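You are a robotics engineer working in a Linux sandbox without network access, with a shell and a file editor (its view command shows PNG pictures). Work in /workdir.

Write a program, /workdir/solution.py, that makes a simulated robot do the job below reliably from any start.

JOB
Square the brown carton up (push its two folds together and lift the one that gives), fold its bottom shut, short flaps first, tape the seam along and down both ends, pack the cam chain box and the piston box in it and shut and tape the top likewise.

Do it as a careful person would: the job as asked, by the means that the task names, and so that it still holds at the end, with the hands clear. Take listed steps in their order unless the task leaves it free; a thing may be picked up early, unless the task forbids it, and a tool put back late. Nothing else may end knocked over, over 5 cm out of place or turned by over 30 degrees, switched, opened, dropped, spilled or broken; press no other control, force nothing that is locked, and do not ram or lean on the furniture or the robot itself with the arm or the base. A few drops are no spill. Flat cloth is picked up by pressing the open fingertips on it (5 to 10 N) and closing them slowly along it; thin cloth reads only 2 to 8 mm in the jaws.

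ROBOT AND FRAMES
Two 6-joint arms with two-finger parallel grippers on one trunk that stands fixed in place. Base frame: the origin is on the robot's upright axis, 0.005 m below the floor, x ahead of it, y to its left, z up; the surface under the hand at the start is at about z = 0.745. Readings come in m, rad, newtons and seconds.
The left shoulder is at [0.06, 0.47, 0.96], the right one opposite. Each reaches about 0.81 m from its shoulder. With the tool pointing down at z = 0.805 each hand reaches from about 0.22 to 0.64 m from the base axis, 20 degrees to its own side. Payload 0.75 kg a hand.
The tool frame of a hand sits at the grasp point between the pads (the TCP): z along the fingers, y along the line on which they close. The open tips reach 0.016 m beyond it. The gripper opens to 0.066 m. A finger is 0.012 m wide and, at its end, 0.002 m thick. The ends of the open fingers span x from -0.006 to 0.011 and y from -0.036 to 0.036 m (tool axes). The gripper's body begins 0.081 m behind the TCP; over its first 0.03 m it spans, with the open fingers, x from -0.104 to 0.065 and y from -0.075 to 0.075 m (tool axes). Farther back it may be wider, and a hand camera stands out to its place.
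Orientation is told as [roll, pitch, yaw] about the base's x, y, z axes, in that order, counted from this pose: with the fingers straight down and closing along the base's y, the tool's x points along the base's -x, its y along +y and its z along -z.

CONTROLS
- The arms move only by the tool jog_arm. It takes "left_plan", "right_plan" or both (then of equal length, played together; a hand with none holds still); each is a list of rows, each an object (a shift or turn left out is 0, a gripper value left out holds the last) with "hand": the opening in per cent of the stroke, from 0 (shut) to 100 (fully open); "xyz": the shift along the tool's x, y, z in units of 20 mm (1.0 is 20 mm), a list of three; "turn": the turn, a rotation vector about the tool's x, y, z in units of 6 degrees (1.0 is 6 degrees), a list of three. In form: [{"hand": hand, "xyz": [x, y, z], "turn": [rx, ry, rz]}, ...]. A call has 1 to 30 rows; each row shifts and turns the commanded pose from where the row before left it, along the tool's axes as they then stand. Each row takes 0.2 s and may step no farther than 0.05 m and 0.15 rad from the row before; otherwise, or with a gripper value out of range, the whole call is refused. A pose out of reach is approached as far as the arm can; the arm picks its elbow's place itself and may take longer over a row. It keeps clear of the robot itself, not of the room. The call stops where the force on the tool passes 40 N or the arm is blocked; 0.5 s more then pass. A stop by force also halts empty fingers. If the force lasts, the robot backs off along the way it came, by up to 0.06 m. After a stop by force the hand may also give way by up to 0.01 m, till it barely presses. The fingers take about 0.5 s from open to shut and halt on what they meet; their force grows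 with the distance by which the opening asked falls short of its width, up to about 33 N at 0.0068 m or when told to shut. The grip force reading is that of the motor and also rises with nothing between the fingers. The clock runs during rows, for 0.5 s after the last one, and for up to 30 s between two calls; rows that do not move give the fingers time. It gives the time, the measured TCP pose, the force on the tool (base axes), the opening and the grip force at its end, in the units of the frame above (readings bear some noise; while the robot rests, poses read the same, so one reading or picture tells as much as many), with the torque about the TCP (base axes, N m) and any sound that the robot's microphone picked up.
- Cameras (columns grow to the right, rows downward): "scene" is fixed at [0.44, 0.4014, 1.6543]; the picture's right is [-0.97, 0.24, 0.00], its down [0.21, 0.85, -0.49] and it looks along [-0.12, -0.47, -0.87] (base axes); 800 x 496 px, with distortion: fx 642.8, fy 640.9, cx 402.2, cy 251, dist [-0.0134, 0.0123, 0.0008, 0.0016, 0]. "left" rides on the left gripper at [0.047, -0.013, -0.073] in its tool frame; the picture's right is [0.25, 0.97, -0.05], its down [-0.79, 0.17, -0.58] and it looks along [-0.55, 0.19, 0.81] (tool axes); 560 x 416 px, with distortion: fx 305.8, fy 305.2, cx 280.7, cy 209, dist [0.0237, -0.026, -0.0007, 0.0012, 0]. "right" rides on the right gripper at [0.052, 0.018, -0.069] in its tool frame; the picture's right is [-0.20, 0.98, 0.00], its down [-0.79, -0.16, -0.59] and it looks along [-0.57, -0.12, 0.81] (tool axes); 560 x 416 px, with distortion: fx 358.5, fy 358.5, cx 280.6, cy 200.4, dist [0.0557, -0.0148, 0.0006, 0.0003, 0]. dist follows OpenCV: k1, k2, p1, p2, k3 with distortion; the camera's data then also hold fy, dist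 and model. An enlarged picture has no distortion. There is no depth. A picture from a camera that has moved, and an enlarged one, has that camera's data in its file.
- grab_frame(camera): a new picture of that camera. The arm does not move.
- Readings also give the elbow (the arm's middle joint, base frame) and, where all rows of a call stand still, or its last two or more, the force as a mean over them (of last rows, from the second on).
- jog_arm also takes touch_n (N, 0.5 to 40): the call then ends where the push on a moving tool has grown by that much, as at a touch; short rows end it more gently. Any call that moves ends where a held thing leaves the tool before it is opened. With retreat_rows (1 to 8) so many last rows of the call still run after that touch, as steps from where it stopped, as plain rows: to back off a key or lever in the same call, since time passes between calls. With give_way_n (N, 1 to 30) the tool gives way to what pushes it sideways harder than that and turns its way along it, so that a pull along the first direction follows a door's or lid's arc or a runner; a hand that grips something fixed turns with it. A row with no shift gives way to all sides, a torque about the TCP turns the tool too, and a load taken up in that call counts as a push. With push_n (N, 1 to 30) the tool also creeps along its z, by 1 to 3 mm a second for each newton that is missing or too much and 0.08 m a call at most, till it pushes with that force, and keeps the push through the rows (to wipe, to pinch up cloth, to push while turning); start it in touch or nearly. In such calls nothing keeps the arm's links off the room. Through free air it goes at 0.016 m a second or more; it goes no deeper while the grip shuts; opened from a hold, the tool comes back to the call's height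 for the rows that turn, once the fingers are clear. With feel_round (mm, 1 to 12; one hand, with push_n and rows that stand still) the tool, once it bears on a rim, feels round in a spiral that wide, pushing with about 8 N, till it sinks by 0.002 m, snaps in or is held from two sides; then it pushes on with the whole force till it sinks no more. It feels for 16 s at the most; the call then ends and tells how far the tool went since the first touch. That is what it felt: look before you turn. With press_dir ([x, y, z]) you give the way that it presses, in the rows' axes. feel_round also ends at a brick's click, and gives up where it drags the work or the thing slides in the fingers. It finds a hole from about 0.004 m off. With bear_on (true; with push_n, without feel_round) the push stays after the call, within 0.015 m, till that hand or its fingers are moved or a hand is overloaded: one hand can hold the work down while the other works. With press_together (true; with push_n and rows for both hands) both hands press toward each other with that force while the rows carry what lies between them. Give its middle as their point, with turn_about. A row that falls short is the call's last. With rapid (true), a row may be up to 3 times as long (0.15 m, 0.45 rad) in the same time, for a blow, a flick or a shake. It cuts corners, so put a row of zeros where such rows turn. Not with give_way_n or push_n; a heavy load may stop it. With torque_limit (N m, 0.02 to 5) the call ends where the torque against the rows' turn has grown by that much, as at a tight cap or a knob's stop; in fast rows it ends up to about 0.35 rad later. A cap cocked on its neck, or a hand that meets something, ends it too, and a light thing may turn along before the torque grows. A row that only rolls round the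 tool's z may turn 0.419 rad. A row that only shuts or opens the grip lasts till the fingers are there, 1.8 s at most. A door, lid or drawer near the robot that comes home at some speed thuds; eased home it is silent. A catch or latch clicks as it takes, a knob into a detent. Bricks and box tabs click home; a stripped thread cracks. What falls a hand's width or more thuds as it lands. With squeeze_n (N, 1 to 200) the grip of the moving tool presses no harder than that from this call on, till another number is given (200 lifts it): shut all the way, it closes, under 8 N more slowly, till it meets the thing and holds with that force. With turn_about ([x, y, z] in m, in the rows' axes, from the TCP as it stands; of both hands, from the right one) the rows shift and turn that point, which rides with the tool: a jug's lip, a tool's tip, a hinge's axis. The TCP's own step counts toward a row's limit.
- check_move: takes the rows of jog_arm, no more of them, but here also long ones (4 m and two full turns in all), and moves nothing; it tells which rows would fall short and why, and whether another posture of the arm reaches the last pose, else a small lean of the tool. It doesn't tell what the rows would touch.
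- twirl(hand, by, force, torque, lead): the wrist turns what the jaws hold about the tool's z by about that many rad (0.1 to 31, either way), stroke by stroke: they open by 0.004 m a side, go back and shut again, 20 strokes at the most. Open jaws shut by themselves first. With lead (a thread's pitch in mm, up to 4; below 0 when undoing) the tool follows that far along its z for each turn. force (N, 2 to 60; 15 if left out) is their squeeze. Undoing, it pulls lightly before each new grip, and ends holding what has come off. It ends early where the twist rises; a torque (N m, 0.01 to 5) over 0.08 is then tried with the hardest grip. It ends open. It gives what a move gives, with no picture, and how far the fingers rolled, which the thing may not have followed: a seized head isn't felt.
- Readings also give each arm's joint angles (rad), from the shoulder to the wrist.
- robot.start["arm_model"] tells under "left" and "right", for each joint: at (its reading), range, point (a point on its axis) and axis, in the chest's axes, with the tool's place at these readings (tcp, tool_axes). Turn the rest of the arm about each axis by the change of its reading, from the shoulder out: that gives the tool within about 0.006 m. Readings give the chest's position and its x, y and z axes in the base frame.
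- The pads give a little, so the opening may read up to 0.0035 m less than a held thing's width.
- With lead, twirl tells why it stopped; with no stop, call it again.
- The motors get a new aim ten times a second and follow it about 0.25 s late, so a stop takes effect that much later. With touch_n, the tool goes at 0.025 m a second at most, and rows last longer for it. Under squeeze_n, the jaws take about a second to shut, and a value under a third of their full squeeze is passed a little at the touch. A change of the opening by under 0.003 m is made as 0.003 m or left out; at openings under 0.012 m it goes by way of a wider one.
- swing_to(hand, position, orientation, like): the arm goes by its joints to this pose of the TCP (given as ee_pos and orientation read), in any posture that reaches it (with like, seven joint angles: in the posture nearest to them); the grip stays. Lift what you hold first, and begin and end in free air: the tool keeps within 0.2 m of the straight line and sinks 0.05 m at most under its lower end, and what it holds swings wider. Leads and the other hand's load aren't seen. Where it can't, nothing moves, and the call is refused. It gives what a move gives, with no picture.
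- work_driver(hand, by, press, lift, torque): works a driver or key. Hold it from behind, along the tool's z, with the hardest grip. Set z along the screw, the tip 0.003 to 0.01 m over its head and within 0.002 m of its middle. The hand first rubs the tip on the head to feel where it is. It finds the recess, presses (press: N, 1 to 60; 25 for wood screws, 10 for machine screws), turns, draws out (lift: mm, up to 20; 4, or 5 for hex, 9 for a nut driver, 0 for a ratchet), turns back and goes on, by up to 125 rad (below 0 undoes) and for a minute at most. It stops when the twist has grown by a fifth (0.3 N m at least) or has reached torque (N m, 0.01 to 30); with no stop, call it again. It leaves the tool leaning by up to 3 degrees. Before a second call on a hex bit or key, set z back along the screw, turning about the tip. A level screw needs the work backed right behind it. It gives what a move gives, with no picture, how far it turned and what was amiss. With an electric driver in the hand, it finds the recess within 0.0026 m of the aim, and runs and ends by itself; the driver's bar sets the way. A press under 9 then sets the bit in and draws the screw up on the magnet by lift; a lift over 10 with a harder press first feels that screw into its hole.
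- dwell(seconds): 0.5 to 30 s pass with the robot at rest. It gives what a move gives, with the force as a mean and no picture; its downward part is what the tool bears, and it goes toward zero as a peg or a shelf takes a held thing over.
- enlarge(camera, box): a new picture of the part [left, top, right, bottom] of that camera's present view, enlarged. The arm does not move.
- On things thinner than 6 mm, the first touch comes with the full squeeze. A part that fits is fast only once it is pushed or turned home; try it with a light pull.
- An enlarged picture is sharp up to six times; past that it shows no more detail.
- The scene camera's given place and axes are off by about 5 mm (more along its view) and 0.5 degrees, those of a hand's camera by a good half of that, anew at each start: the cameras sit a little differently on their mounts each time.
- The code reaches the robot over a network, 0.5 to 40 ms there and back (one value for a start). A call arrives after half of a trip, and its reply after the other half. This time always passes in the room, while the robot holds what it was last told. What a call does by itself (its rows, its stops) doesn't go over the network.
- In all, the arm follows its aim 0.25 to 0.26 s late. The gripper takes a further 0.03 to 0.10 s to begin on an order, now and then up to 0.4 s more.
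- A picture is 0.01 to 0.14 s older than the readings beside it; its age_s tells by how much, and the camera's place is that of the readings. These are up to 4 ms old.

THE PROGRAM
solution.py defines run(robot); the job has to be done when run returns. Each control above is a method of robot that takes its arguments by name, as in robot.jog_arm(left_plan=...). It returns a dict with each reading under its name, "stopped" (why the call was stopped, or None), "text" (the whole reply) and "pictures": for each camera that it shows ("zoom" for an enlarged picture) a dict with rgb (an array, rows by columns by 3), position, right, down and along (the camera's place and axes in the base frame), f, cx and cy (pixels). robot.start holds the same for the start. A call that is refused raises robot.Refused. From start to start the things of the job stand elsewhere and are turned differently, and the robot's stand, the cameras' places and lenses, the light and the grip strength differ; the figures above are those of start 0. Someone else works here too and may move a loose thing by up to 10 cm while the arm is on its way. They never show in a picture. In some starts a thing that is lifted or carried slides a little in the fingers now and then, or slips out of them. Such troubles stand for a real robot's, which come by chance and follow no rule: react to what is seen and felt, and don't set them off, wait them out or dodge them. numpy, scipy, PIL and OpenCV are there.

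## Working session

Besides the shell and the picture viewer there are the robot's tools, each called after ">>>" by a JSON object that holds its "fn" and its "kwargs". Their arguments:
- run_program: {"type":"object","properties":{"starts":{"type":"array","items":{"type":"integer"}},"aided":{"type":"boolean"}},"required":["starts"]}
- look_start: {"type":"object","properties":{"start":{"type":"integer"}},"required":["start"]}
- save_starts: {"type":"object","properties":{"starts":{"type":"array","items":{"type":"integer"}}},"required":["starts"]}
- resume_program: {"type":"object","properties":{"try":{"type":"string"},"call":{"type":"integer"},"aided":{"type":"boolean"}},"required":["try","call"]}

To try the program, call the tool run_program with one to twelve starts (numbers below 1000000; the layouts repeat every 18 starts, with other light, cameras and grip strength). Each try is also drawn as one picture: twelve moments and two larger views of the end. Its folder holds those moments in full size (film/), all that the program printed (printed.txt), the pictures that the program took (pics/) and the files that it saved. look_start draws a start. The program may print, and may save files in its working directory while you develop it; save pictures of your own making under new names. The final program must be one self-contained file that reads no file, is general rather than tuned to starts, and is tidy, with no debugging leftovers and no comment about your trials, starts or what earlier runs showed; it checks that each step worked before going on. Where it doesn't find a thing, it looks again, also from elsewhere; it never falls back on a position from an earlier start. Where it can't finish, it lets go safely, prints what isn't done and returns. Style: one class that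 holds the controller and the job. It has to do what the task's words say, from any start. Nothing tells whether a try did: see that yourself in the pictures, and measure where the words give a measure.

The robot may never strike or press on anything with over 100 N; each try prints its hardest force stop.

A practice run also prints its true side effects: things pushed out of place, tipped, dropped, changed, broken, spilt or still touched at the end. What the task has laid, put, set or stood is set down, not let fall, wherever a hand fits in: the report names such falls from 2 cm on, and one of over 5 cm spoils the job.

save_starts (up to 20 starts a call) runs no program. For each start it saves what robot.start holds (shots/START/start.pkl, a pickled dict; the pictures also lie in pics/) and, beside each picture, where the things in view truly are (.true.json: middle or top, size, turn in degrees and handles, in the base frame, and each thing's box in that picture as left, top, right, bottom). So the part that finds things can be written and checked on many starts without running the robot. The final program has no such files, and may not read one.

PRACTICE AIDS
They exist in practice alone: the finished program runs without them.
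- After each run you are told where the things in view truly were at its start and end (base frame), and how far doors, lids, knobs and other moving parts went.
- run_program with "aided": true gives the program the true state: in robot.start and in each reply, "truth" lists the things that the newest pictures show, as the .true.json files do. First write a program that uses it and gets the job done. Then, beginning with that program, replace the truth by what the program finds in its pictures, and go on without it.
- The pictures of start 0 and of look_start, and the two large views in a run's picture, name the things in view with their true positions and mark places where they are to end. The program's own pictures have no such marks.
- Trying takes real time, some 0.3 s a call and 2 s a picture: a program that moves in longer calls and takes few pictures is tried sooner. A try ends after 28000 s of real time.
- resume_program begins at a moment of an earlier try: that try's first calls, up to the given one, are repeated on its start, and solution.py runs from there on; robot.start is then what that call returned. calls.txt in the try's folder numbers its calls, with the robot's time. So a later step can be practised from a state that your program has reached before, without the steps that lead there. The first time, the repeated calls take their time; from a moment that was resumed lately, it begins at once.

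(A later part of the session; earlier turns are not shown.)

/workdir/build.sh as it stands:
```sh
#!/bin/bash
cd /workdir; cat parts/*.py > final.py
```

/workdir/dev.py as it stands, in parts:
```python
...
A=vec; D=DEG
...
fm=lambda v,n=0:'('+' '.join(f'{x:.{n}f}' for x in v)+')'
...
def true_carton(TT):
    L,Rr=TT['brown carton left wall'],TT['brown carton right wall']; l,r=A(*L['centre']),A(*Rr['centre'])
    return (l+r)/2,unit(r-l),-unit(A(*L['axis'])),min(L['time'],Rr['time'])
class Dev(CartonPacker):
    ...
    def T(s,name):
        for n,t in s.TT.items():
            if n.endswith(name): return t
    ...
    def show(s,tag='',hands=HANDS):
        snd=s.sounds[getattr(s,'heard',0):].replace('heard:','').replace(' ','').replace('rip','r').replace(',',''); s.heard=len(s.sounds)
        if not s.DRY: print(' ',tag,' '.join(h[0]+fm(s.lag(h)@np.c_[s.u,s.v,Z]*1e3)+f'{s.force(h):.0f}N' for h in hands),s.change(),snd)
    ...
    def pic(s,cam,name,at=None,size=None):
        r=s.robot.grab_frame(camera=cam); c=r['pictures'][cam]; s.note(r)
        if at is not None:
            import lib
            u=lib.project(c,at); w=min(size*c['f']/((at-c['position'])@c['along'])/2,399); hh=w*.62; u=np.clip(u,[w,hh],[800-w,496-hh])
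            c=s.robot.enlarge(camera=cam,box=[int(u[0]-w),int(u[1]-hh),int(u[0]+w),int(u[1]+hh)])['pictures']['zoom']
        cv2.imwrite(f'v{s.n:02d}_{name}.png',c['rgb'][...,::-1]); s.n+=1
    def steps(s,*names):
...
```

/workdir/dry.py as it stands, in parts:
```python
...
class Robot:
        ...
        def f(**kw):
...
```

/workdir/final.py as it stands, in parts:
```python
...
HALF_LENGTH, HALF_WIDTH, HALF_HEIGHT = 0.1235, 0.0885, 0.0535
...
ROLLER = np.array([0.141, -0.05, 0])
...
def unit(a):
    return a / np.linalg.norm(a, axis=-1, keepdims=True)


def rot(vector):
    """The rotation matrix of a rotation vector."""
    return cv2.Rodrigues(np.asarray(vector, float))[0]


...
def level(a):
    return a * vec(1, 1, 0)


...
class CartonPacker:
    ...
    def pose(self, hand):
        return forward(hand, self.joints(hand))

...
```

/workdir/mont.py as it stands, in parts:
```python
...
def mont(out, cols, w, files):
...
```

```bash
cd /workdir && cat dev.py full.py last.py ed.py solution.py dry.py
```

```text
"""Dev subclass: truth, logs, resume."""
import sys,os,glob,pickle,traceback,copy,time
from final import *
import final
np.set_printoptions(precision=4,suppress=True,linewidth=200)
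A=vec; D=DEG
OFF={14:{'left':A(5.8,0,-3.2,-5.1,-4.7,-14.7),'right':A(17.4,.1,-4.9,-52.5,-4.4,-25.4)},
     5:{'left':A(17.7,-5.8,-.6,-39.5,7.2,-33.8),'right':A(10.6,-4.4,-5.6,-32.6,14.3,-3.1)},
     12:{'left':A(-10,19,-4,27.3,8.8,-34.9),'right':A(16.4,15.4,-.3,-60.1,14.5,-13.2)}}
fm=lambda v,n=0:'('+' '.join(f'{x:.{n}f}' for x in v)+')'
def loadall(f):
    f=open(f,'rb'); o=[]
    while True:
        try: o.append(pickle.load(f))
        except EOFError: return o
def true_carton(TT):
    L,Rr=TT['brown carton left wall'],TT['brown carton right wall']; l,r=A(*L['centre']),A(*Rr['centre'])
    return (l+r)/2,unit(r-l),-unit(A(*L['axis'])),min(L['time'],Rr['time'])
class Dev(CartonPacker):
    def __init__(s,robot):
        sys.stdout=open('log.txt','w',buffering=1); s.DRY='dry' in os.getcwd(); s.start=int(os.getcwd().split('start')[-1]); s.TT={}; s.n=0; s.low={}
        if robot.start['time_s']==0:
            super().__init__(robot); s.take_reply(dict(robot.start,text='')); s.fresh=True
        else:
            for d in sorted(glob.glob(f'/workdir/runs/*start{s.start}/marks.pkl'))[::-1]:
                m=[t for t in loadall(d) if abs(robot.start['time_s']-t['reply']['time_s'])<.06 and max(abs(A(*robot.start[h+'_ee_pos'])-t['reply'][h+'_ee_pos']).max() for h in HANDS)<.001]
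                if m: dry=s.DRY; super().__init__(robot); s.__dict__.update(m[-1]); s.DRY=dry; s.fresh=False; s.n=0; print('from',d.split('/')[-2]); break
            else: raise KeyError('no state')
        if s.DRY: robot.c=s
    def take_reply(s,r):
        super().take_reply(r); s.note(r)
    def note(s,r):
        for t in r.get('truth',[]): s.TT[t['name']]=dict(t,time=s.reply['time_s'])
    def T(s,name):
        for n,t in s.TT.items():
            if n.endswith(name): return t
    def mark(s,tag):
        s.dwell(.5); low=' '.join(f'{k}:{v*1e3:.0f}' for k,v in s.low.items() if v<.012); s.low={}
        pickle.dump({k:({a:b for a,b in v.items() if a!='pictures'} if k=='reply' else v) for k,v in s.__dict__.items() if k!='robot'},open('marks.pkl','ab'))
        print('MARK',tag,f"@{s.reply['time_s']}@",s.state(),low and 'LOW '+low)
    def state(s):
        if s.DRY or 'brown carton right wall' not in s.TT or 'brown carton left wall' not in s.TT: return ''
        now=s.reply['time_s']-.01; g=lambda n:(lambda t:f"{t['now']:.0f}"+'?'*(t['time']<now) if t else '-')(s.TT.get('brown carton '+n))
        m,u,t,tm=true_carton(s.TT)
        return f"w{g('left wall')} "+' '.join(k[0]+'['+' '.join(g(f'{n} {k} flap') for n in ('left','right','front','back'))+']' for k in ('bottom','top'))+f" {fm(m*1e3)}{heading(u)/D:.0f} t{fm(t,2)}"+'?'*(tm<now)
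    def change(s):
        import re
        a=re.findall(r'w\S+|.\[.*?\]|t?\(.*?\)\S*',s.state().replace('?','').replace('-0 ','0 ').replace('-0]','0]').replace('-0.00','0.00')); o=[x for x in a if x not in getattr(s,'was',[])]; s.was=a; return ' '.join(o)
    def show(s,tag='',hands=HANDS):
        snd=s.sounds[getattr(s,'heard',0):].replace('heard:','').replace(' ','').replace('rip','r').replace(',',''); s.heard=len(s.sounds)
        if not s.DRY: print(' ',tag,' '.join(h[0]+fm(s.lag(h)@np.c_[s.u,s.v,Z]*1e3)+f'{s.force(h):.0f}N' for h in hands),s.change(),snd)
    verbose=inmove=False
    def play(s,paths,grip=None):
        for st in zip(*paths.values()):
            q=dict(s.goal,**dict(zip(paths,st)))
            for h in paths if s.DRY else ():
                if s.inmove: s.low[h[0]+'.q5']=min(s.low.get(h[0]+'.q5',9),abs(q[h][4])/D/1e3)
                for k,g in zip([*s.blocks,'arm','fore','column'],s.clearances(h,q[h],s.arm_balls(OTHER[h],q[OTHER[h]]))):
                    if k not in ('carton','clutter'): k=h[0]+'.'+k.split()[0]; s.low[k]=min(s.low.get(k,9),g)
        super().play(paths,grip)
    def move(s,ways,**kw):
        s.inmove=True; super().move(ways,**kw); s.inmove=False
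        if s.verbose:
            f=[f for f in traceback.extract_stack() if not f.name.startswith('move')][-1]; f.name[:4] in ('pick','park') or s.show(f'{f.lineno}',tuple(ways))
    def press_down(s,*a,**k):
        if not s.DRY: super().press_down(*a,**k)
    def travel(s,h,way,**kw):
        if s.DRY and not s.entries(h,way):
            for p in way[::1+len(way)//12]: sys.stderr.write(f"{fm(p[0]*1e3)} {norm(p[0]-.2*p[1][:,2]-SHOULDER[h]):.3f} {' '.join(fm(q[3:]/D) for q in inverse(h,p))}\n")
        super().travel(h,way,**kw)
    def pic(s,cam,name,at=None,size=None):
        r=s.robot.grab_frame(camera=cam); c=r['pictures'][cam]; s.note(r)
        if at is not None:
            import lib
            u=lib.project(c,at); w=min(size*c['f']/((at-c['position'])@c['along'])/2,399); hh=w*.62; u=np.clip(u,[w,hh],[800-w,496-hh])
            c=s.robot.enlarge(camera=cam,box=[int(u[0]-w),int(u[1]-hh),int(u[0]+w),int(u[1]+hh)])['pictures']['zoom']
        cv2.imwrite(f'v{s.n:02d}_{name}.png',c['rgb'][...,::-1]); s.n+=1
    def steps(s,*names):
        for n in names:
            n,*a=n if isinstance(n,tuple) else (n,)
            try: getattr(s,n)(*a)
            except RuntimeError as e:
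                if s.DRY: raise
                print('FAIL',n,e,[f.lineno for f in traceback.extract_tb(e.__traceback__)][1:]); s.show(); s.pic('scene','fail'); s.pic('left','l'); s.pic('right','r'); return False
            if not n.startswith(('find','pic')): s.mark(n)
        return True
class Aided(Dev):
    def block(s,t): return A(*t['centre']),rot(Z*t['yaw']*D),A(*t['size'])/2
    def survey(s,x=.38):
        s.offset={h:OFF.get(s.start,{h:np.zeros(6)})[h]*1e-3 for h in HANDS}; s.anchor()
        s.table=s.T('piston box')['foot_top_z'][0]; s.bench_x=x
        s.blocks['table']=A(.6,0,s.table-.05),np.eye(3),A(.5,1.2,.05)
        for n in (*BOXES,'gun','leaflet'):
            if s.T(n): s.blocks[n]=s.block(s.T(n))
        t=s.T('brown carton'); s.place_carton(A(*t['centre'][:2],s.table),rot(Z*t['yaw']*D)@X,'flat')
    def find_carton(s,posture):
        if s.DRY: return
        m,u,t,_=true_carton(s.TT)
        if posture=='flat': u=np.cross(t,Z); m=level(A(*s.T('left wall')['centre'])+.035*u)+s.table*Z
        s.place_carton(m,unit(level(u)),posture)
    def find_box(s,n):
        if not s.DRY: s.blocks[n]=s.block(s.T(n))
    def find_gun(s): s.find_box('gun')
    def true_grasp(s):
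        G=s.T('gun'); p,R=s.pose('right'); g=(A(*G['centre'])-p)@R; d=g-(A(*G['handles'][0])-p)@R; x=unit(d*A(1,0,1))
        print('   grasp',fm(g*1e3),round(np.arctan2(x[2],x[0])/D,1),round(d[1]*1e3,1),'STALE'*(G['time']<s.reply['time_s']-.01))
        return g,np.column_stack([x,-Y,np.cross(x,-Y)])
    def find_roller(s):
        if not s.DRY: s.pic('left','roller'); s.gun_in_hand=s.true_grasp()
import sys; sys.path.insert(0,'/workdir')
from dev import *
def run(robot):
    c=Aided(robot); c.verbose=True; x=float(os.environ.get('BX',.38))
    shut=lambda p:[('find_carton',p),'fold_short_flaps',('find_carton',p),'fold_long_flaps',('find_carton','shut'),'find_gun','take_gun','tape_seam','put_gun_back']
    c.steps('drag_flat',('find_carton','flat'),'open_folds','set_creases',('find_carton','lying'),('stand_up','bottom up'),*shut('bottom up'),
      ('find_carton','shut'),'lay_down',('find_carton','lying'),('stand_up','top up'),('find_carton','top up'),('pack','cam chain box',20),('pack','piston box',-16),*shut('top up'))
"""last.py [run] [cols] [width]: logs of the last run(s), marks turned into call numbers, and a montage of the saved pictures"""
import sys,glob,re,os
from mont import mont
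a=sys.argv[1:]; R=sorted(glob.glob('/workdir/runs/*'))
key=a.pop(0) if a and len(a[0])>=3 else os.path.basename(R[-1])[:3]
F=[]
for d in [r for r in R if os.path.basename(r)==key] or [r for r in R if os.path.basename(r).startswith(key)]:
    C=[(float(l.split()[1]),l.split()[0]) for l in open(d+'/calls.txt') if 'dwell' in l]
    print('==',os.path.basename(d))
    print(re.sub(r'@([\d.]+)@',lambda m:'#'+min(C,key=lambda c:abs(c[0]-float(m[1])))[1],open(d+'/log.txt').read()).replace('MARK ','').replace('-0.00','0').replace('0.00','0').replace('1.00','1'),end='')
    F+=sorted(glob.glob(d+'/v*.png'))
if F: mont('/workdir/view/a.png',int(a[0]) if a else 3,int(a[1]) if a[1:] else 500,F)
"""from ed import rep: exact, unique replacement in parts/*.py or dev.py"""
import glob,re
def rep(a,b,files=None):
    F=[f for f in files or glob.glob('/workdir/parts/*.py')+['/workdir/dev.py'] if a in open(f).read()]
    assert len(F)==1 and open(F[0]).read().count(a)==1,(F,a[:60])
    s=open(F[0]).read(); open(F[0],'w').write(s.replace(a,b))
def redef(name,text):
    """replace the def of that name (function or method) in parts by text"""
    for f in glob.glob('/workdir/parts/*.py'):
        s=open(f).read(); m=re.search(r'^( *)def '+name+r'\(.*\n(?:\n*\1 .*\n)*',s,re.M)
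        if m: open(f,'w').write(s[:m.start()]+(text.strip('\n')+'\n' if text else '')+s[m.end()+(0 if text else 1 if m[1] else 2):]); return
    raise KeyError(name)
import sys; sys.path.insert(0,'/workdir')
from dev import *
class T(Aided):
    first=True
    def move(s,ways,**kw):
        n=len(next(iter(ways.values())))
        if n==16:
            super().move({h:w[:10] for h,w in ways.items()},**kw)
            if s.first: s.dwell(30); s.show('held'); s.first=False
            super().move({h:w[10:15] for h,w in ways.items()},**kw); super().move({h:w[15:] for h,w in ways.items()},**kw)
        else: super().move(ways,**kw)
def run(robot):
    c=T(robot); c.verbose=True
    shut=lambda p:[('find_carton',p),'fold_short_flaps',('find_carton',p),'fold_long_flaps',('find_carton','shut'),'find_gun','take_gun','tape_seam','put_gun_back']
    c.steps(('find_carton','lying'),('stand_up','bottom up'),*shut('bottom up'),
      ('find_carton','shut'),'lay_down',('find_carton','lying'),('stand_up','top up'),('find_carton','top up'),('pack','cam chain box',20),('pack','piston box',-16),*shut('top up'))
"""python3 dry.py RUN CALL | START : kinematic dry run of solution.py (reach, path and clearance only)."""
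import sys,os,runpy,shutil
sys.path.insert(0,'/workdir'); os.system('/workdir/build.sh')
from dev import *
if len(sys.argv)>2:
    d=glob.glob(f'/workdir/runs/{sys.argv[1]}*')[0]; n=int(d.split('start')[-1])
    t=[float(l.split()[1]) for l in open(d+'/calls.txt') if l.split()[0]==sys.argv[2]][0]
    st=[x['reply'] for x in loadall(d+'/marks.pkl') if abs(x['reply']['time_s']-t)<.06][-1]
else: n=int(sys.argv[1]); st=None
S=pickle.load(open(f'/workdir/shots/{n%18}/start.pkl','rb'))
if st is None:
    from tab import truth
    st=dict(S,truth=list(truth(n%18).values()))
class Robot:
    Refused=KeyError; start=dict(st,pictures=S['pictures']); t=st['time_s']; op={h:st[h+'_opening'] for h in HANDS}
    def __getattr__(s,name):
        def f(**kw):
            r=dict(st); s.t+=1; r['time_s']=s.t; r['stopped']=None; r['text']=''; c=s.c; r['pictures']=dict(S['pictures'])
            for h in HANDS:
                q=c.goal[h]-c.offset[h]; p,R=forward(h,q); r[h+'_ee_pos']=p.tolist(); r[h+'_orientation']=Rotation.from_matrix(R@TOOL_DOWN).as_euler('xyz').tolist()
                r[h+'_joint angles']=np.insert(q*JOINT_SIGN[h],2,0).tolist()
                for row in kw.get(h+'_plan',[]): s.op[h]=row.get('hand',s.op[h]/.00066)*.00066
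                r[h+'_opening']=s.op[h]
            r['pictures']['zoom']=r['pictures'].get(kw.get('camera'))
            return r
        return f
w=f'/tmp/dry_start{n}'; shutil.rmtree(w,ignore_errors=True); os.makedirs(w); os.chdir(w); out=sys.stdout
try: runpy.run_path('/workdir/solution.py')['run'](Robot()); os.system("grep LOW log.txt | sed 's/@.*LOW//;s/MARK//' | tr '\n' ';'"); print('dry ok',file=out)
except Exception: print(''.join(l for l in traceback.format_exc().splitlines(True)[3:] if not l.startswith('    ')),file=out); os.system('tail -1 log.txt'); sys.exit(1)
```

```bash
cd /workdir && python3 last.py 043 2 700 | tail -40; ls runs/043*/ runs/043*/film; cat lib.py | head -80; cat mont.py
```

```text
== 043_start14
from 041_start14
  565 r(10 7 2)26N l(-9 6 -0)28N w90 (397 -18 836)-89 
  566 r(11 6 -3)13N l(-9 8 -4)21N (396 -19 940)-89 t(-0.01 -0.01 -1) 
  held l(-9 8 -4)21N r(11 5 -3)14N (396 -19 940)-90 t(-0.02 -0.01 -1) 
  566 r(12 9 2)21N l(-1 -3 -3)8N w88 (382 -32 943)-54 t(0 -0.03 -1) 
  566 r(12 11 7)19N l(2 -5 3)22N w86 t[0 0 0 1] (382 -34 886)-52 t(0.01 -0.01 -1) 
  567 r(1 1 -2)7N l(-1 -1 -1)17N w87 (378 -30 884)-53 t(0 0 -1) 
stand_up #74 w87 b[0 -0 0 0] t[0 -0 0 1] (378 -30 884)-53 t(0 0 -1) 
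  615 l(4 3 4)8N r(-5 -0 5)10N w88 b[150 145 -1 -1] (380 -28 884)-50 
  617 l(-0 -3 -2)9N r(2 -0 2)29N b[96 95 -1 -1] 
fold_short_flaps #84 w88 b[96 95 -1 -1] t[0 -0 0 1] (380 -28 884)-50 t(0 0 -1) 
  628 l(2 5 9)12N r(0 2 7)9N b[95 94 90 84] t[0 0 5 -3] (377 -32 884)-50 
  631 l(-1 1 -2)19N b[95 91 90 52] t[0 0 3 -1] (380 -30 884)-50 
  632 l(1 -0 0)16N  
  633 l(0 -0 -2)7N  
  634 l(6 -2 21)20N b[95 91 90 90] t[0 0 1 1] (382 -28 884)-50 
  635 r(1 -1 -2)15N  
fold_long_flaps #97 w88 b[95 91 90 90] t[0 -0 1 1] (382 -28 884)-50 t(0 0 -1) 
  656 r(-3 -1 -1)7N  
  660 r(0 -0 3)10N  
  664 r(2 -2 -2)16N  
take_gun #107 w88 b[95 91 90 90] t[0 -0 1 1] (382 -28 884)-50 t(0 0 -1) 
   grasp (61 -15 -3) 0.9 -17.0 
  702 r(1 -0 3)4N  
  703 r(6 1 -3)17N  r
  704 r(2 0 10)13N w89 b[94 92 90 90] (382 -21 884)-48 rrr
  706 l(-0 -2 -1)10N  
  707 l(-1 0 0)19N  
  708 r(2 1 10)17N  rr
  709 l(-2 -2 2)28N  
  710 l(2 -5 20)23N t[0 0 2 0] (381 -23 884)-48 
  711 r(-3 -1 24)11N (381 -24 884)-48 snaprrr
FAIL tape_seam a move was stopped (stopped in row 11 (right hand): the arm was blocked; the commanded pose is now the measured one) [712, 332, 11, 62, 329, 60, 296]
   l(-0 -0 0)4N r(-0 0 2)5N  r
runs/043_start14/:
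calls.txt
film
film.png
log.txt
marks.pkl
pics
printed.txt
solution.py
v00_roller.png
v01_fail.png
v02_l.png
v03_r.png

runs/043_start14/film:
00_127s.png
01_134s.png
02_157s.png
03_190s.png
04_215s.png
05_248s.png
06_280s.png
07_305s.png
08_339s.png
09_361s.png
10_398s.png
11_398s.png
"""Development helpers (not part of the final program)."""
import numpy as np, cv2, pickle
from scipy.spatial.transform import Rotation as Rot
np.set_printoptions(precision=4, suppress=True, linewidth=200)
A=lambda *v: np.array(v,float)
X,Y,Z=np.eye(3)
R0=np.diag([-1.,1,-1])
D=np.pi/180
SH={'left':A(.06,.47,.96),'right':A(.06,-.47,.96)}
LO=A(-3.054,-1.815,.035,-3.054,-1.8326,-3.054); HI=A(3.054,1.2217,3.1067,3.054,2.199,3.054)
def rv(v): return Rot.from_rotvec(v).as_matrix()
def lg(R): return Rot.from_matrix(R).as_rotvec()
def unit(v): return v/np.linalg.norm(v)
def from_rpy(o): return Rot.from_euler('xyz',o).as_matrix()@R0
def to_rpy(R): return Rot.from_matrix(R@R0.T).as_euler('xyz')
def frame(z,x=None,y=None):
    z=unit(np.array(z,float))
    if x is not None:
        y=unit(np.cross(z,x)); x=np.cross(y,z)
    else:
        x=unit(np.cross(y,z)); y=np.cross(z,x)
    return np.column_stack([x,y,z])
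def Rz(a): c,s=np.cos(a),np.sin(a); return np.array([[c,-s,0],[s,c,0],[0,0,1.]])
def Ry(a): c,s=np.cos(a),np.sin(a); return np.array([[c,0,s],[0,1.,0],[-s,0,c]])
def Rx(a): c,s=np.cos(a),np.sin(a); return np.array([[1.,0,0],[0,c,-s],[0,s,c]])
def q6(h,j):
    q=np.array(j,float)[[0,1,3,4,5,6]]
    return q*A(-1,1,1,-1,1,-1) if h=='left' else q
def fk(h,q,full=False):
    R1=Rz(q[0]); R2=R1@Ry(q[1]); e=SH[h]+R2@A(.0595,0,.3); R3=R2@Ry(q[2]); w=e+.3*R3[:,2]
    R4=R3@Rz(q[3]); R5=R4@Ry(q[4]); R=R5@Rz(q[5]); p=w+.1997*R[:,2]
    if full: return p,R,[SH[h],SH[h],e,w,w,w],[Z,R1[:,1],R1[:,1],R3[:,2],R4[:,1],R[:,2]]
    return p,R
def wrap(a): return (a+np.pi)%(2*np.pi)-np.pi
def ik(h,p,R):
    w=p-.1997*R[:,2]-SH[h]; a=np.hypot(.0595,.3); off=np.arctan2(.0595,.3); d=np.linalg.norm(w)
    c=(d*d-a*a-.09)/(2*a*.3)
    if abs(c)>1: return []
    b=np.arccos(c); q1=np.arctan2(w[1],w[0])
    q2=np.arctan2(np.hypot(w[0],w[1]),w[2])-np.arctan2(.3*np.sin(b),a+.3*np.cos(b))-off; q3=b+off
    M=(Rz(q1)@Ry(q2+q3)).T@R
    q5=np.arccos(np.clip(M[2,2],-1,1)); q4=np.arctan2(M[1,2],M[0,2]); q7=np.arctan2(M[2,1],-M[2,0])
    S=[A(q1,q2,q3,q4,q5,q7),A(q1,q2,q3,wrap(q4+np.pi),-q5,wrap(q7+np.pi))]
    return [q for q in S if (q>=LO).all() and (q<=HI).all()]
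def project(c,P):
    P=np.asarray(P,float)-c['position']; z=P@c['along']; x=P@c['right']/z; y=P@c['down']/z
    if 'dist' in c:
        k1,k2,p1,p2,k3=c['dist']; r=x*x+y*y; g=1+k1*r+k2*r*r+k3*r**3
        x,y=x*g+2*p1*x*y+p2*(r+2*x*x),y*g+p1*(r+2*y*y)+2*p2*x*y
    return np.stack([c['cx']+c['f']*x,c['cy']+c.get('fy',c['f'])*y],-1)
def ray(c,uv):
    uv=np.asarray(uv,float); K=np.array([[c['f'],0,c['cx']],[0,c.get('fy',c['f']),c['cy']],[0,0,1]])
    n=cv2.undistortPoints(uv.reshape(-1,1,2),K,np.array(c.get('dist',np.zeros(5)),float)).reshape(uv.shape)
    return n[...,:1]*np.array(c['right'])+n[...,1:]*np.array(c['down'])+np.array(c['along'])
def onz(c,uv,z):
    d=ray(c,uv); o=np.array(c['position']); return o+d*((z-o[2])/d[...,2:])
class Ctl:
    def __init__(s,robot):
        s.robot=robot; s.r=robot.start; s.cmd={}; s.n=0
        for h in SH: s.cmd[h]=s.pose(h)
        if s.r['time_s']==0:
            s.scene()
            for h in SH: s.swing(h,*s.cmd[h])
        else:
            import glob,os
            for d in sorted(glob.glob('/workdir/runs/*/trace.pkl'))[::-1]:
                m=[t for t in trace(d.split('/')[-2]) if -.01<s.r['time_s']-t[1]['time_s']<.5 and ('left_ee_pos' not in s.r or max(abs(A(*s.r[h+'_ee_pos'])-t[1][h+'_ee_pos']).max() for h in SH)<.0006)]
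                if m: s.cmd=m[-1][0]; print('cmd from',d); break
    def swing(s,h,p,R,**kw):
        s.r=s.robot.swing_to(hand=h,position=list(map(float,p)),orientation=to_rpy(R).tolist(),**kw); s.cmd[h]=(np.array(p,float),R)
        pickle.dump((dict(s.cmd),{k:v for k,v in s.r.items() if k!='pictures'},kw),open('trace.pkl','ab'))
    def pose(s,h): return np.array(s.r[h+'_ee_pos']),from_rpy(s.r[h+'_orientation'])
    def q(s,h): return q6(h,s.r[h+'_joint angles'])
    def F(s,h): return np.array(s.r.get(h+'_mean force',s.r[h+'_wrist_force']))
    def T(s,name):
        for t in s.r['truth']:
            if t['name'].endswith(name): return t
    def show(s,h,tag=''):
        p,R=s.pose(h); c,Rc=s.cmd[h]
        f=lambda v,n=0:'('+' '.join(f'{x:.{n}f}' for x in v)+')'
#!/usr/bin/env python3
"""mont.py out cols width files..."""
import sys, cv2, numpy as np, os
def mont(out, cols, w, files):
    ims=[]
    for f in files:
        im=cv2.imread(f) if isinstance(f,str) else f
        im=cv2.resize(im,(w,int(im.shape[0]*w/im.shape[1])),interpolation=cv2.INTER_AREA)
        if isinstance(f,str): cv2.putText(im,os.path.basename(f)[:-4],(4,14),0,0.45,(0,255,0),1)
        ims.append(im)
    rows=[]
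    for i in range(0,len(ims),cols):
        r=ims[i:i+cols]; h=max(x.shape[0] for x in r)
        r=[np.pad(x,((0,h-x.shape[0]),(0,0),(0,0))) for x in r]+[np.zeros((h,w,3),np.uint8)]*(cols-len(r))
        rows.append(np.hstack(r))
    cv2.imwrite(out,np.vstack(rows))
if __name__=='__main__': mont(sys.argv[1],int(sys.argv[2]),int(sys.argv[3]),sys.argv[4:])
```

View /workdir/view/a.png

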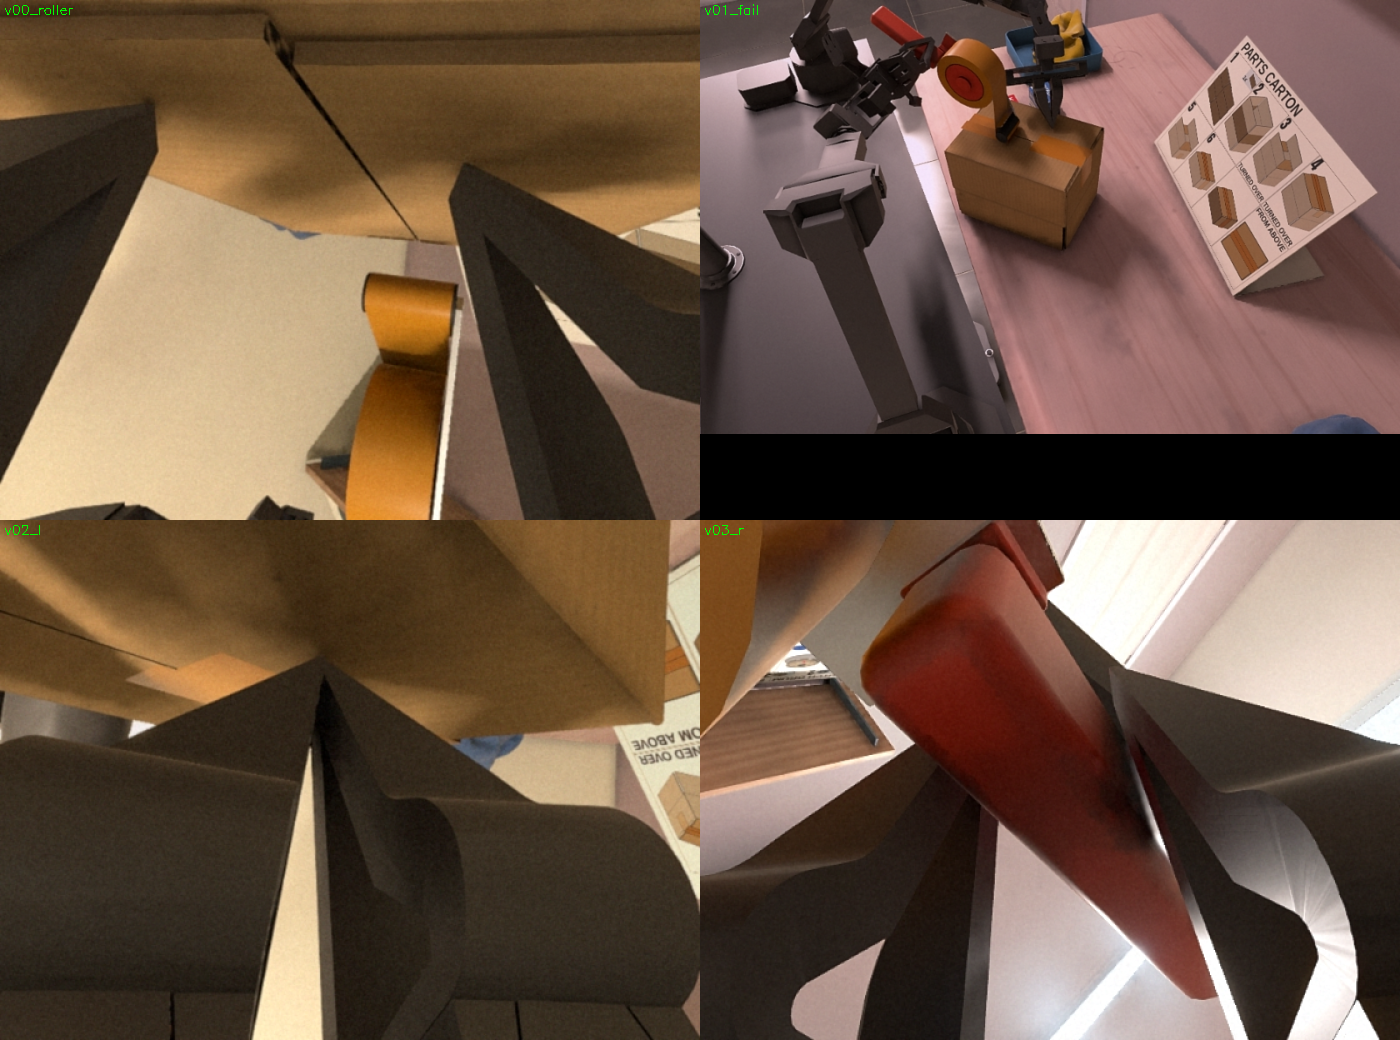

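```bash
cd /workdir && python3 - <<'E'
import cv2,glob
from mont import mont
d='runs/043_start14/'
a=cv2.imread(d+'v01_fail.png')[0:300,150:520]
print([cv2.imread(f).shape for f in glob.glob(d+'film/*')][:2])
mont('view/a.png',2,750,[cv2.resize(a,None,fx=3,fy=3,interpolation=cv2.INTER_CUBIC),d+'film/09_361s.png',d+'film/10_398s.png',d+'film/11_398s.png'])
E
tail -32 runs/043_start14/calls.txt | cut -c1-200; cat runs/043_start14/printed.txt | tail -30 | cut -c1-300
```

```text
[(400, 640, 3), (400, 640, 3)]
96 315.6 s jog_arm
97 316.6 s dwell
98 318.6 s jog_arm
99 320.1 s swing_to
100 321.6 s swing_to
101 324.7 s jog_arm
102 326.6 s jog_arm
103 328.0 s jog_arm
104 330.1 s jog_arm
105 336.7 s jog_arm
106 338.0 s jog_arm
107 339.0 s dwell
108 345.0 s jog_arm
109 345.0 s grab_frame
110 350.4 s jog_arm
111 354.4 s jog_arm
112 361.0 s jog_arm
113 367.3 s jog_arm
114 368.4 s jog_arm
115 371.4 s jog_arm
116 377.9 s jog_arm
117 378.7 s jog_arm
118 380.2 s jog_arm
119 382.3 s jog_arm
120 388.9 s jog_arm
121 393.4 s jog_arm
122 396.4 s jog_arm
123 397.1 s swing_to
124 397.9 s swing_to
125 397.9 s grab_frame
126 398.0 s grab_frame
127 398.0 s grab_frame
```

View /workdir/view/a.png

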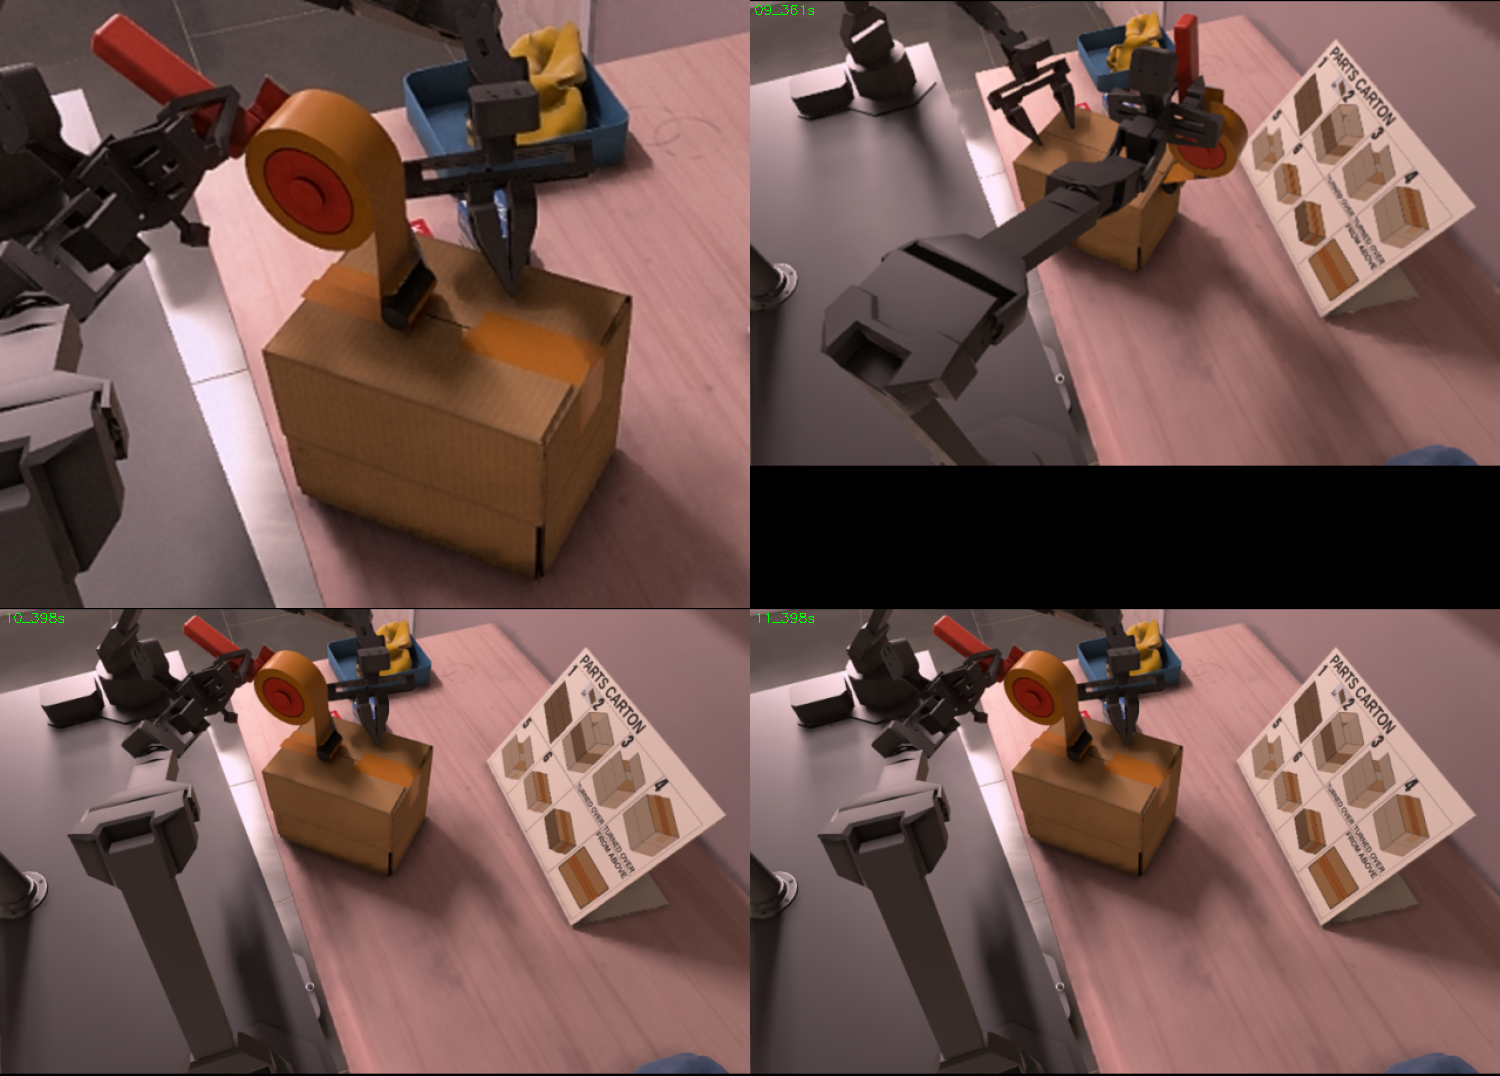

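```bash
cd /workdir && cat >> dev.py <<'E'
    def gun_state(s):
        G=s.T('gun'); p,R=s.pose('right'); c=A(*G['centre']); d=c-A(*G['handles'][0]); m,u,t,_=true_carton(s.TT); u=unit(level(u)); v=np.cross(Z,u)
        z=R[:,2]*-1; d=d-z*(d@z); x=rot(z*-np.arctan2(.0175,.094))@unit(d); Rg=np.c_[x,np.cross(z,x),z]; r=c+Rg@ROLLER-m; dd=(c-A(*G['handles'][0]))@R
        return f"roller{fm(A(r@u,r@v,r[2]-HALF_HEIGHT)*1e3)} b{np.arctan2(x@u,-x[2])/D:.0f} in{fm((c-p)@R*1e3)}{fm(dd*1e3)}"
class Fine(Aided):
    """splits the moves of the stroke"""
    chunk=6; pics=3; k=0
    def play(s,paths,grip=None):
        if s.DRY or not s.inmove or list(paths)!=['right'] or not any(f.name=='tape_seam' for f in traceback.extract_stack()): return super().play(paths,grip)
        P=paths['right']
        for i in range(0,len(P),s.chunk):
            super().play({'right':P[i:i+s.chunk]},grip); s.k+=1
            print('  ',s.k,s.gun_state(),end=''); s.show('',('right',))
            if s.k%s.pics==0: s.pic('scene',f'k{s.k}',s.middle+.07*Z,.5)
E
cat > solution.py <<'E'
import sys; sys.path.insert(0,'/workdir')
from dev import *
def run(robot):
    c=Fine(robot); c.verbose=False; c.pics=2
    c.steps('tape_seam')
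E
python3 dry.py 043 107
```

```text
 tape_seam  r.arm:11 l.arm:-4;dry ok
```

>>> {"fn": "resume_program", "kwargs": {"try": "043_start14", "call": 107, "aided": true}}

```text
start 14: the program ran to its end; ended at 413 s after 77 calls; force stops 0; side effects: parts carton back bottom is still touched; carton gun is still touched; picture: runs/044_start14/film.png
truly, at the start (base frame, m): brown carton middle [0.39, -0.14, 0.749], turned -87.0 degrees; cam chain box middle [0.37, 0.198, 0.761], turned -102.0 degrees; brown carton inside top [0.346, -0.142, 0.836], turned -87.0 degrees; piston box middle [0.479, 0.224, 0.773], turned -32.0 degrees; brown carton left wall middle [0.389, -0.105, 0.756], turned to 2.0 degrees (shut 90.0, open 0.0); brown carton left bottom flap middle [0.299, -0.109, 0.756], turned to 0.0 degrees (shut 90.0, open 0.0); brown carton front bottom flap middle [0.297, -0.145, 0.749], turned to 0.0 degrees (shut 90.0, open 0.0); brown carton left top flap middle [0.479, -0.101, 0.756], turned to 0.0 degrees (shut 90.0, open 0.0); brown carton front top flap middle [0.484, -0.136, 0.749], turned to 0.0 degrees (shut 90.0, open 0.0); brown carton back wall middle [0.398, -0.31, 0.759], turned to 178.0 degrees (shut 90.0, open 0.0); brown carton back bottom flap middle [0.305, -0.314, 0.759], turned to 0.0 degrees (shut 90.0, open 0.0); brown carton back top flap middle [0.492, -0.306, 0.759], turned to 0.0 degrees (shut 90.0, open 0.0); brown carton right wall middle [0.4, -0.345, 0.752], turned to 2.0 degrees (shut 90.0, open 0.0); brown carton right bottom flap middle [0.31, -0.349, 0.752], turned to -0.0 degrees (shut 90.0, open 0.0); brown carton right top flap middle [0.49, -0.341, 0.752], turned to -0.0 degrees (shut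 90.0, open 0.0); red tape gun middle [0.438, -0.503, 0.776], turned -14.0 degrees
truly, at the end (base frame, m): brown carton middle [0.312, -0.079, 0.884], turned -48.0 degrees; cam chain box middle [0.447, 0.243, 0.761], turned -90.0 degrees; brown carton inside top [0.377, -0.021, 0.928], turned -48.0 degrees; piston box middle [0.533, 0.24, 0.773], turned -90.0 degrees; brown carton back bottom flap middle [0.414, 0.004, 0.934], turned to 90.3 degrees (shut 90.0, open 0.0); brown carton right bottom flap middle [0.432, -0.081, 0.93], turned to 91.2 degrees (shut 90.0, open 0.0); brown carton back wall middle [0.446, 0.033, 0.884], turned to 91.9 degrees (shut 90.0, open 0.0); red tape gun middle [0.29, 0.077, 1.061], turned -48.0 degrees; brown carton front bottom flap middle [0.345, -0.05, 0.934], turned to 90.4 degrees (shut 90.0, open 0.0); brown carton right wall middle [0.46, -0.114, 0.884], turned to 88.1 degrees (shut 90.0, open 0.0); brown carton left bottom flap middle [0.326, 0.035, 0.928], turned to 93.5 degrees (shut 90.0, open 0.0); brown carton left wall middle [0.298, 0.068, 0.884], turned to 88.1 degrees (shut 90.0, open 0.0); brown carton right top flap middle [0.46, -0.114, 0.794], turned to 0.0 degrees (shut 90.0, open 0.0); brown carton front top flap middle [0.314, -0.078, 0.79], turned to 2.3 degrees (shut 90.0, open 0.0); brown carton left top flap middle [0.298, 0.068, 0.794], turned to -0.0 degrees (shut 90.0, open 0.0); carton leaflet middle [0.775, -0.204, 0.88], turned -101.0 degrees
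truly, parts that move: brown carton left wall turns from 90 (shut) to 0 (open) degrees: 2 at the start, 2 to 90 on the way, 88.1 at the end; brown carton left bottom flap turns from 90 (shut) to 0 (open) degrees: 0 at the start, 0 to 152 on the way, 93.5 at the end; brown carton front bottom flap turns from 90 (shut) to 0 (open) degrees: 0 at the start, -1.3 to 90.4 on the way, 90.4 at the end; brown carton left top flap turns from 90 (shut) to 0 (open) degrees: 0 at the start, 0 to 0 on the way, -0 at the end; brown carton front top flap turns from 90 (shut) to 0 (open) degrees: 0 at the start, 0 to 5.1 on the way, 2.3 at the end; brown carton back wall turns from 90 (shut) to 0 (open) degrees: 178 at the start, 90 to 178 on the way, 91.9 at the end; brown carton back bottom flap turns from 90 (shut) to 0 (open) degrees: 0 at the start, -1.4 to 90.3 on the way, 90.3 at the end; brown carton back top flap turns from 90 (shut) to 0 (open) degrees: 0 at the start, -3.2 to 1.3 on the way, -0.4 at the end
```

```bash
cd /workdir && python3 last.py 4 400
```

```text
== 044_start14
from 043_start14
   grasp (62 -15 -3) 0.9 -17.0 
   1 roller(114 1 23) b-11 in(62 -16 -4)(93 -17 1)   r(-1 -1 1)4N  
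   2 roller(145 0 17) b-21 in(62 -16 -3)(93 -18 1)   r(-1 -1 3)16N  
   3 roller(147 0 -17) b-31 in(62 -16 -4)(93 -17 1)   r(-1 -1 2)5N  
   4 roller(142 1 -61) b-40 in(63 -17 -4)(94 -17 2)   r(1 -1 2)3N  
   5 roller(136 3 -71) b-35 in(62 -20 -3)(93 -23 3)   r(10 -2 -2)23N  
   6 roller(137 2 -57) b-30 in(61 -23 -3)(90 -28 3)   r(6 1 -3)18N  
   7 roller(138 2 -33) b-30 in(61 -24 -3)(91 -29 3)   r(6 0 -4)17N  
   8 roller(136 2 -26) b-23 in(61 -23 -2)(91 -28 4)   r(6 -0 -3)18N  
   9 roller(136 3 -19) b-15 in(61 -22 -3)(91 -27 3)   r(1 1 -2)15N  
   10 roller(135 2 -18) b-8 in(62 -20 -2)(92 -25 4)   r(2 1 -4)18N  
   11 roller(137 3 -15) b0 in(62 -19 -2)(92 -24 4)   r(1 2 -4)14N  
   12 roller(139 2 -13) b8 in(62 -19 -2)(92 -24 4)   r(6 1 -3)20N  
   13 roller(136 3 -11) b14 in(62 -22 -2)(91 -28 4)   r(8 0 0)16N (381 -26 886)-50 t(0.01 -0.01 -1) r
   14 roller(136 4 -7) b21 in(60 -26 -2)(88 -35 3)   r(9 2 2)18N (380 -25 887)-50 t(0.02 -0.02 -1) 
   15 roller(133 4 -3) b28 in(59 -29 -2)(86 -40 3)   r(11 2 2)15N (379 -24 889)-50 t(0.03 -0.03 -1) 
   16 roller(98 0 11) b28 in(59 -30 -3)(86 -40 2)   r(2 1 10)14N (380 -20 884)-48 t(0 0 -1) r
   17 roller(70 -1 10) b27 in(60 -26 -5)(88 -35 -2)   r(2 0 11)14N  r
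   18 roller(52 -0 11) b31 in(59 -26 -4)(88 -35 -1)   r(1 0 11)15N b[94 91 90 90] r
   19 roller(35 -0 11) b35 in(59 -25 -5)(88 -35 -2)   r(1 0 10)15N  
   20 roller(17 0 10) b37 in(60 -25 -5)(89 -34 -2)   r(1 1 9)16N  r
   21 roller(-2 1 11) b40 in(61 -24 -5)(89 -32 -1)   r(2 1 9)15N  
   22 roller(-25 1 12) b43 in(61 -22 -5)(90 -30 -2)   r(1 1 10)17N  
   23 roller(-29 1 11) b42 in(61 -22 -5)(90 -28 -1)   r(3 1 10)17N  
   24 roller(-47 5 11) b45 in(62 -21 -5)(91 -28 -1)   r(1 2 10)18N t[0 0 3 -1] (379 -23 884)-48 
   25 roller(-64 5 11) b47 in(62 -20 -4)(92 -27 -0)   r(1 1 11)19N  
   26 roller(-79 4 11) b50 in(62 -20 -5)(91 -26 -2)   r(2 0 10)20N  snap
   27 roller(-97 5 11) b52 in(62 -18 -5)(91 -24 -1)   r(1 1 11)21N  
   28 roller(-109 5 11) b52 in(63 -16 -5)(92 -20 -1)   r(3 1 14)7N  
   29 roller(-91 6 10) b57 in(63 -18 -5)(93 -23 -2)   r(-0 -1 18)10N  r
   30 roller(-76 4 11) b64 in(58 -25 -6)(89 -34 -2)   r(-1 -1 22)10N  r
   31 roller(-63 5 10) b70 in(53 -30 -6)(84 -44 -2)   r(-2 -1 24)12N  
   32 roller(-58 4 10) b73 in(52 -32 -6)(83 -47 -2)   r(-2 -1 24)11N  r
   33 roller(-42 6 11) b67 in(50 -35 -5)(81 -51 -1)   r(-4 -2 28)18N  r
FAIL tape_seam a move was stopped (stopped in row 5 (right hand): the arm was blocked; the commanded pose is now the measured one) [712, 332, 62, 329, 121, 60, 296]
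   l(0 -0 0)4N r(-0 -0 2)4N t[0 0 2 0] 
```

View /workdir/view/a.png

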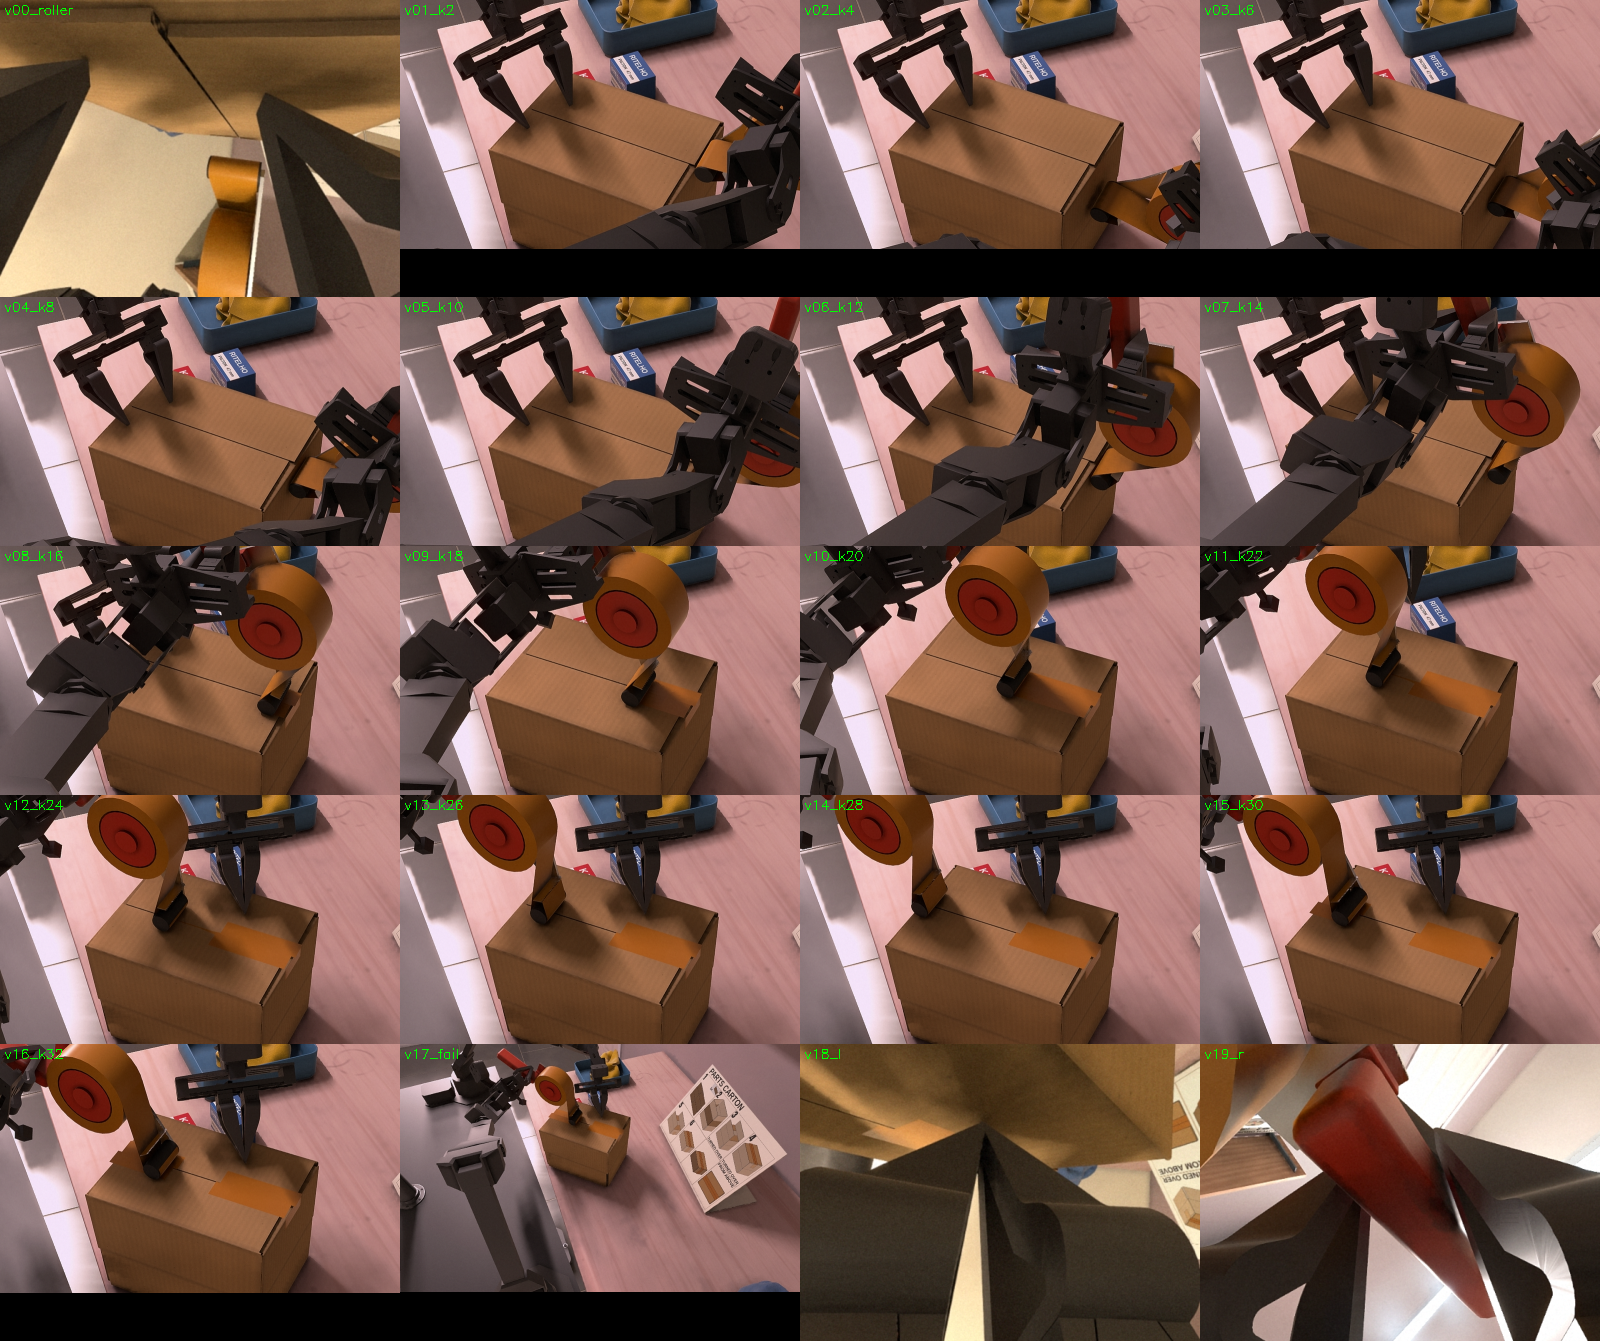

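```bash
cd /workdir && python3 - <<'E'
import cv2,glob,numpy as np
from mont import mont
d='runs/044_start14/'
F=[glob.glob(d+f'v*_k{k}.png')[0] for k in (18,20,22,24,26,28)]
print(cv2.imread(F[0]).shape)
g=lambda im:(255*(im/255.)**.7).astype(np.uint8)
h,w=cv2.imread(F[0]).shape[:2]
mont('view/a.png',3,560,[g(cv2.imread(f)[int(h*.2):int(h*.8),int(w*.25):int(w*.85)]) for f in F])
E
```

```text
(499, 800, 3)
```

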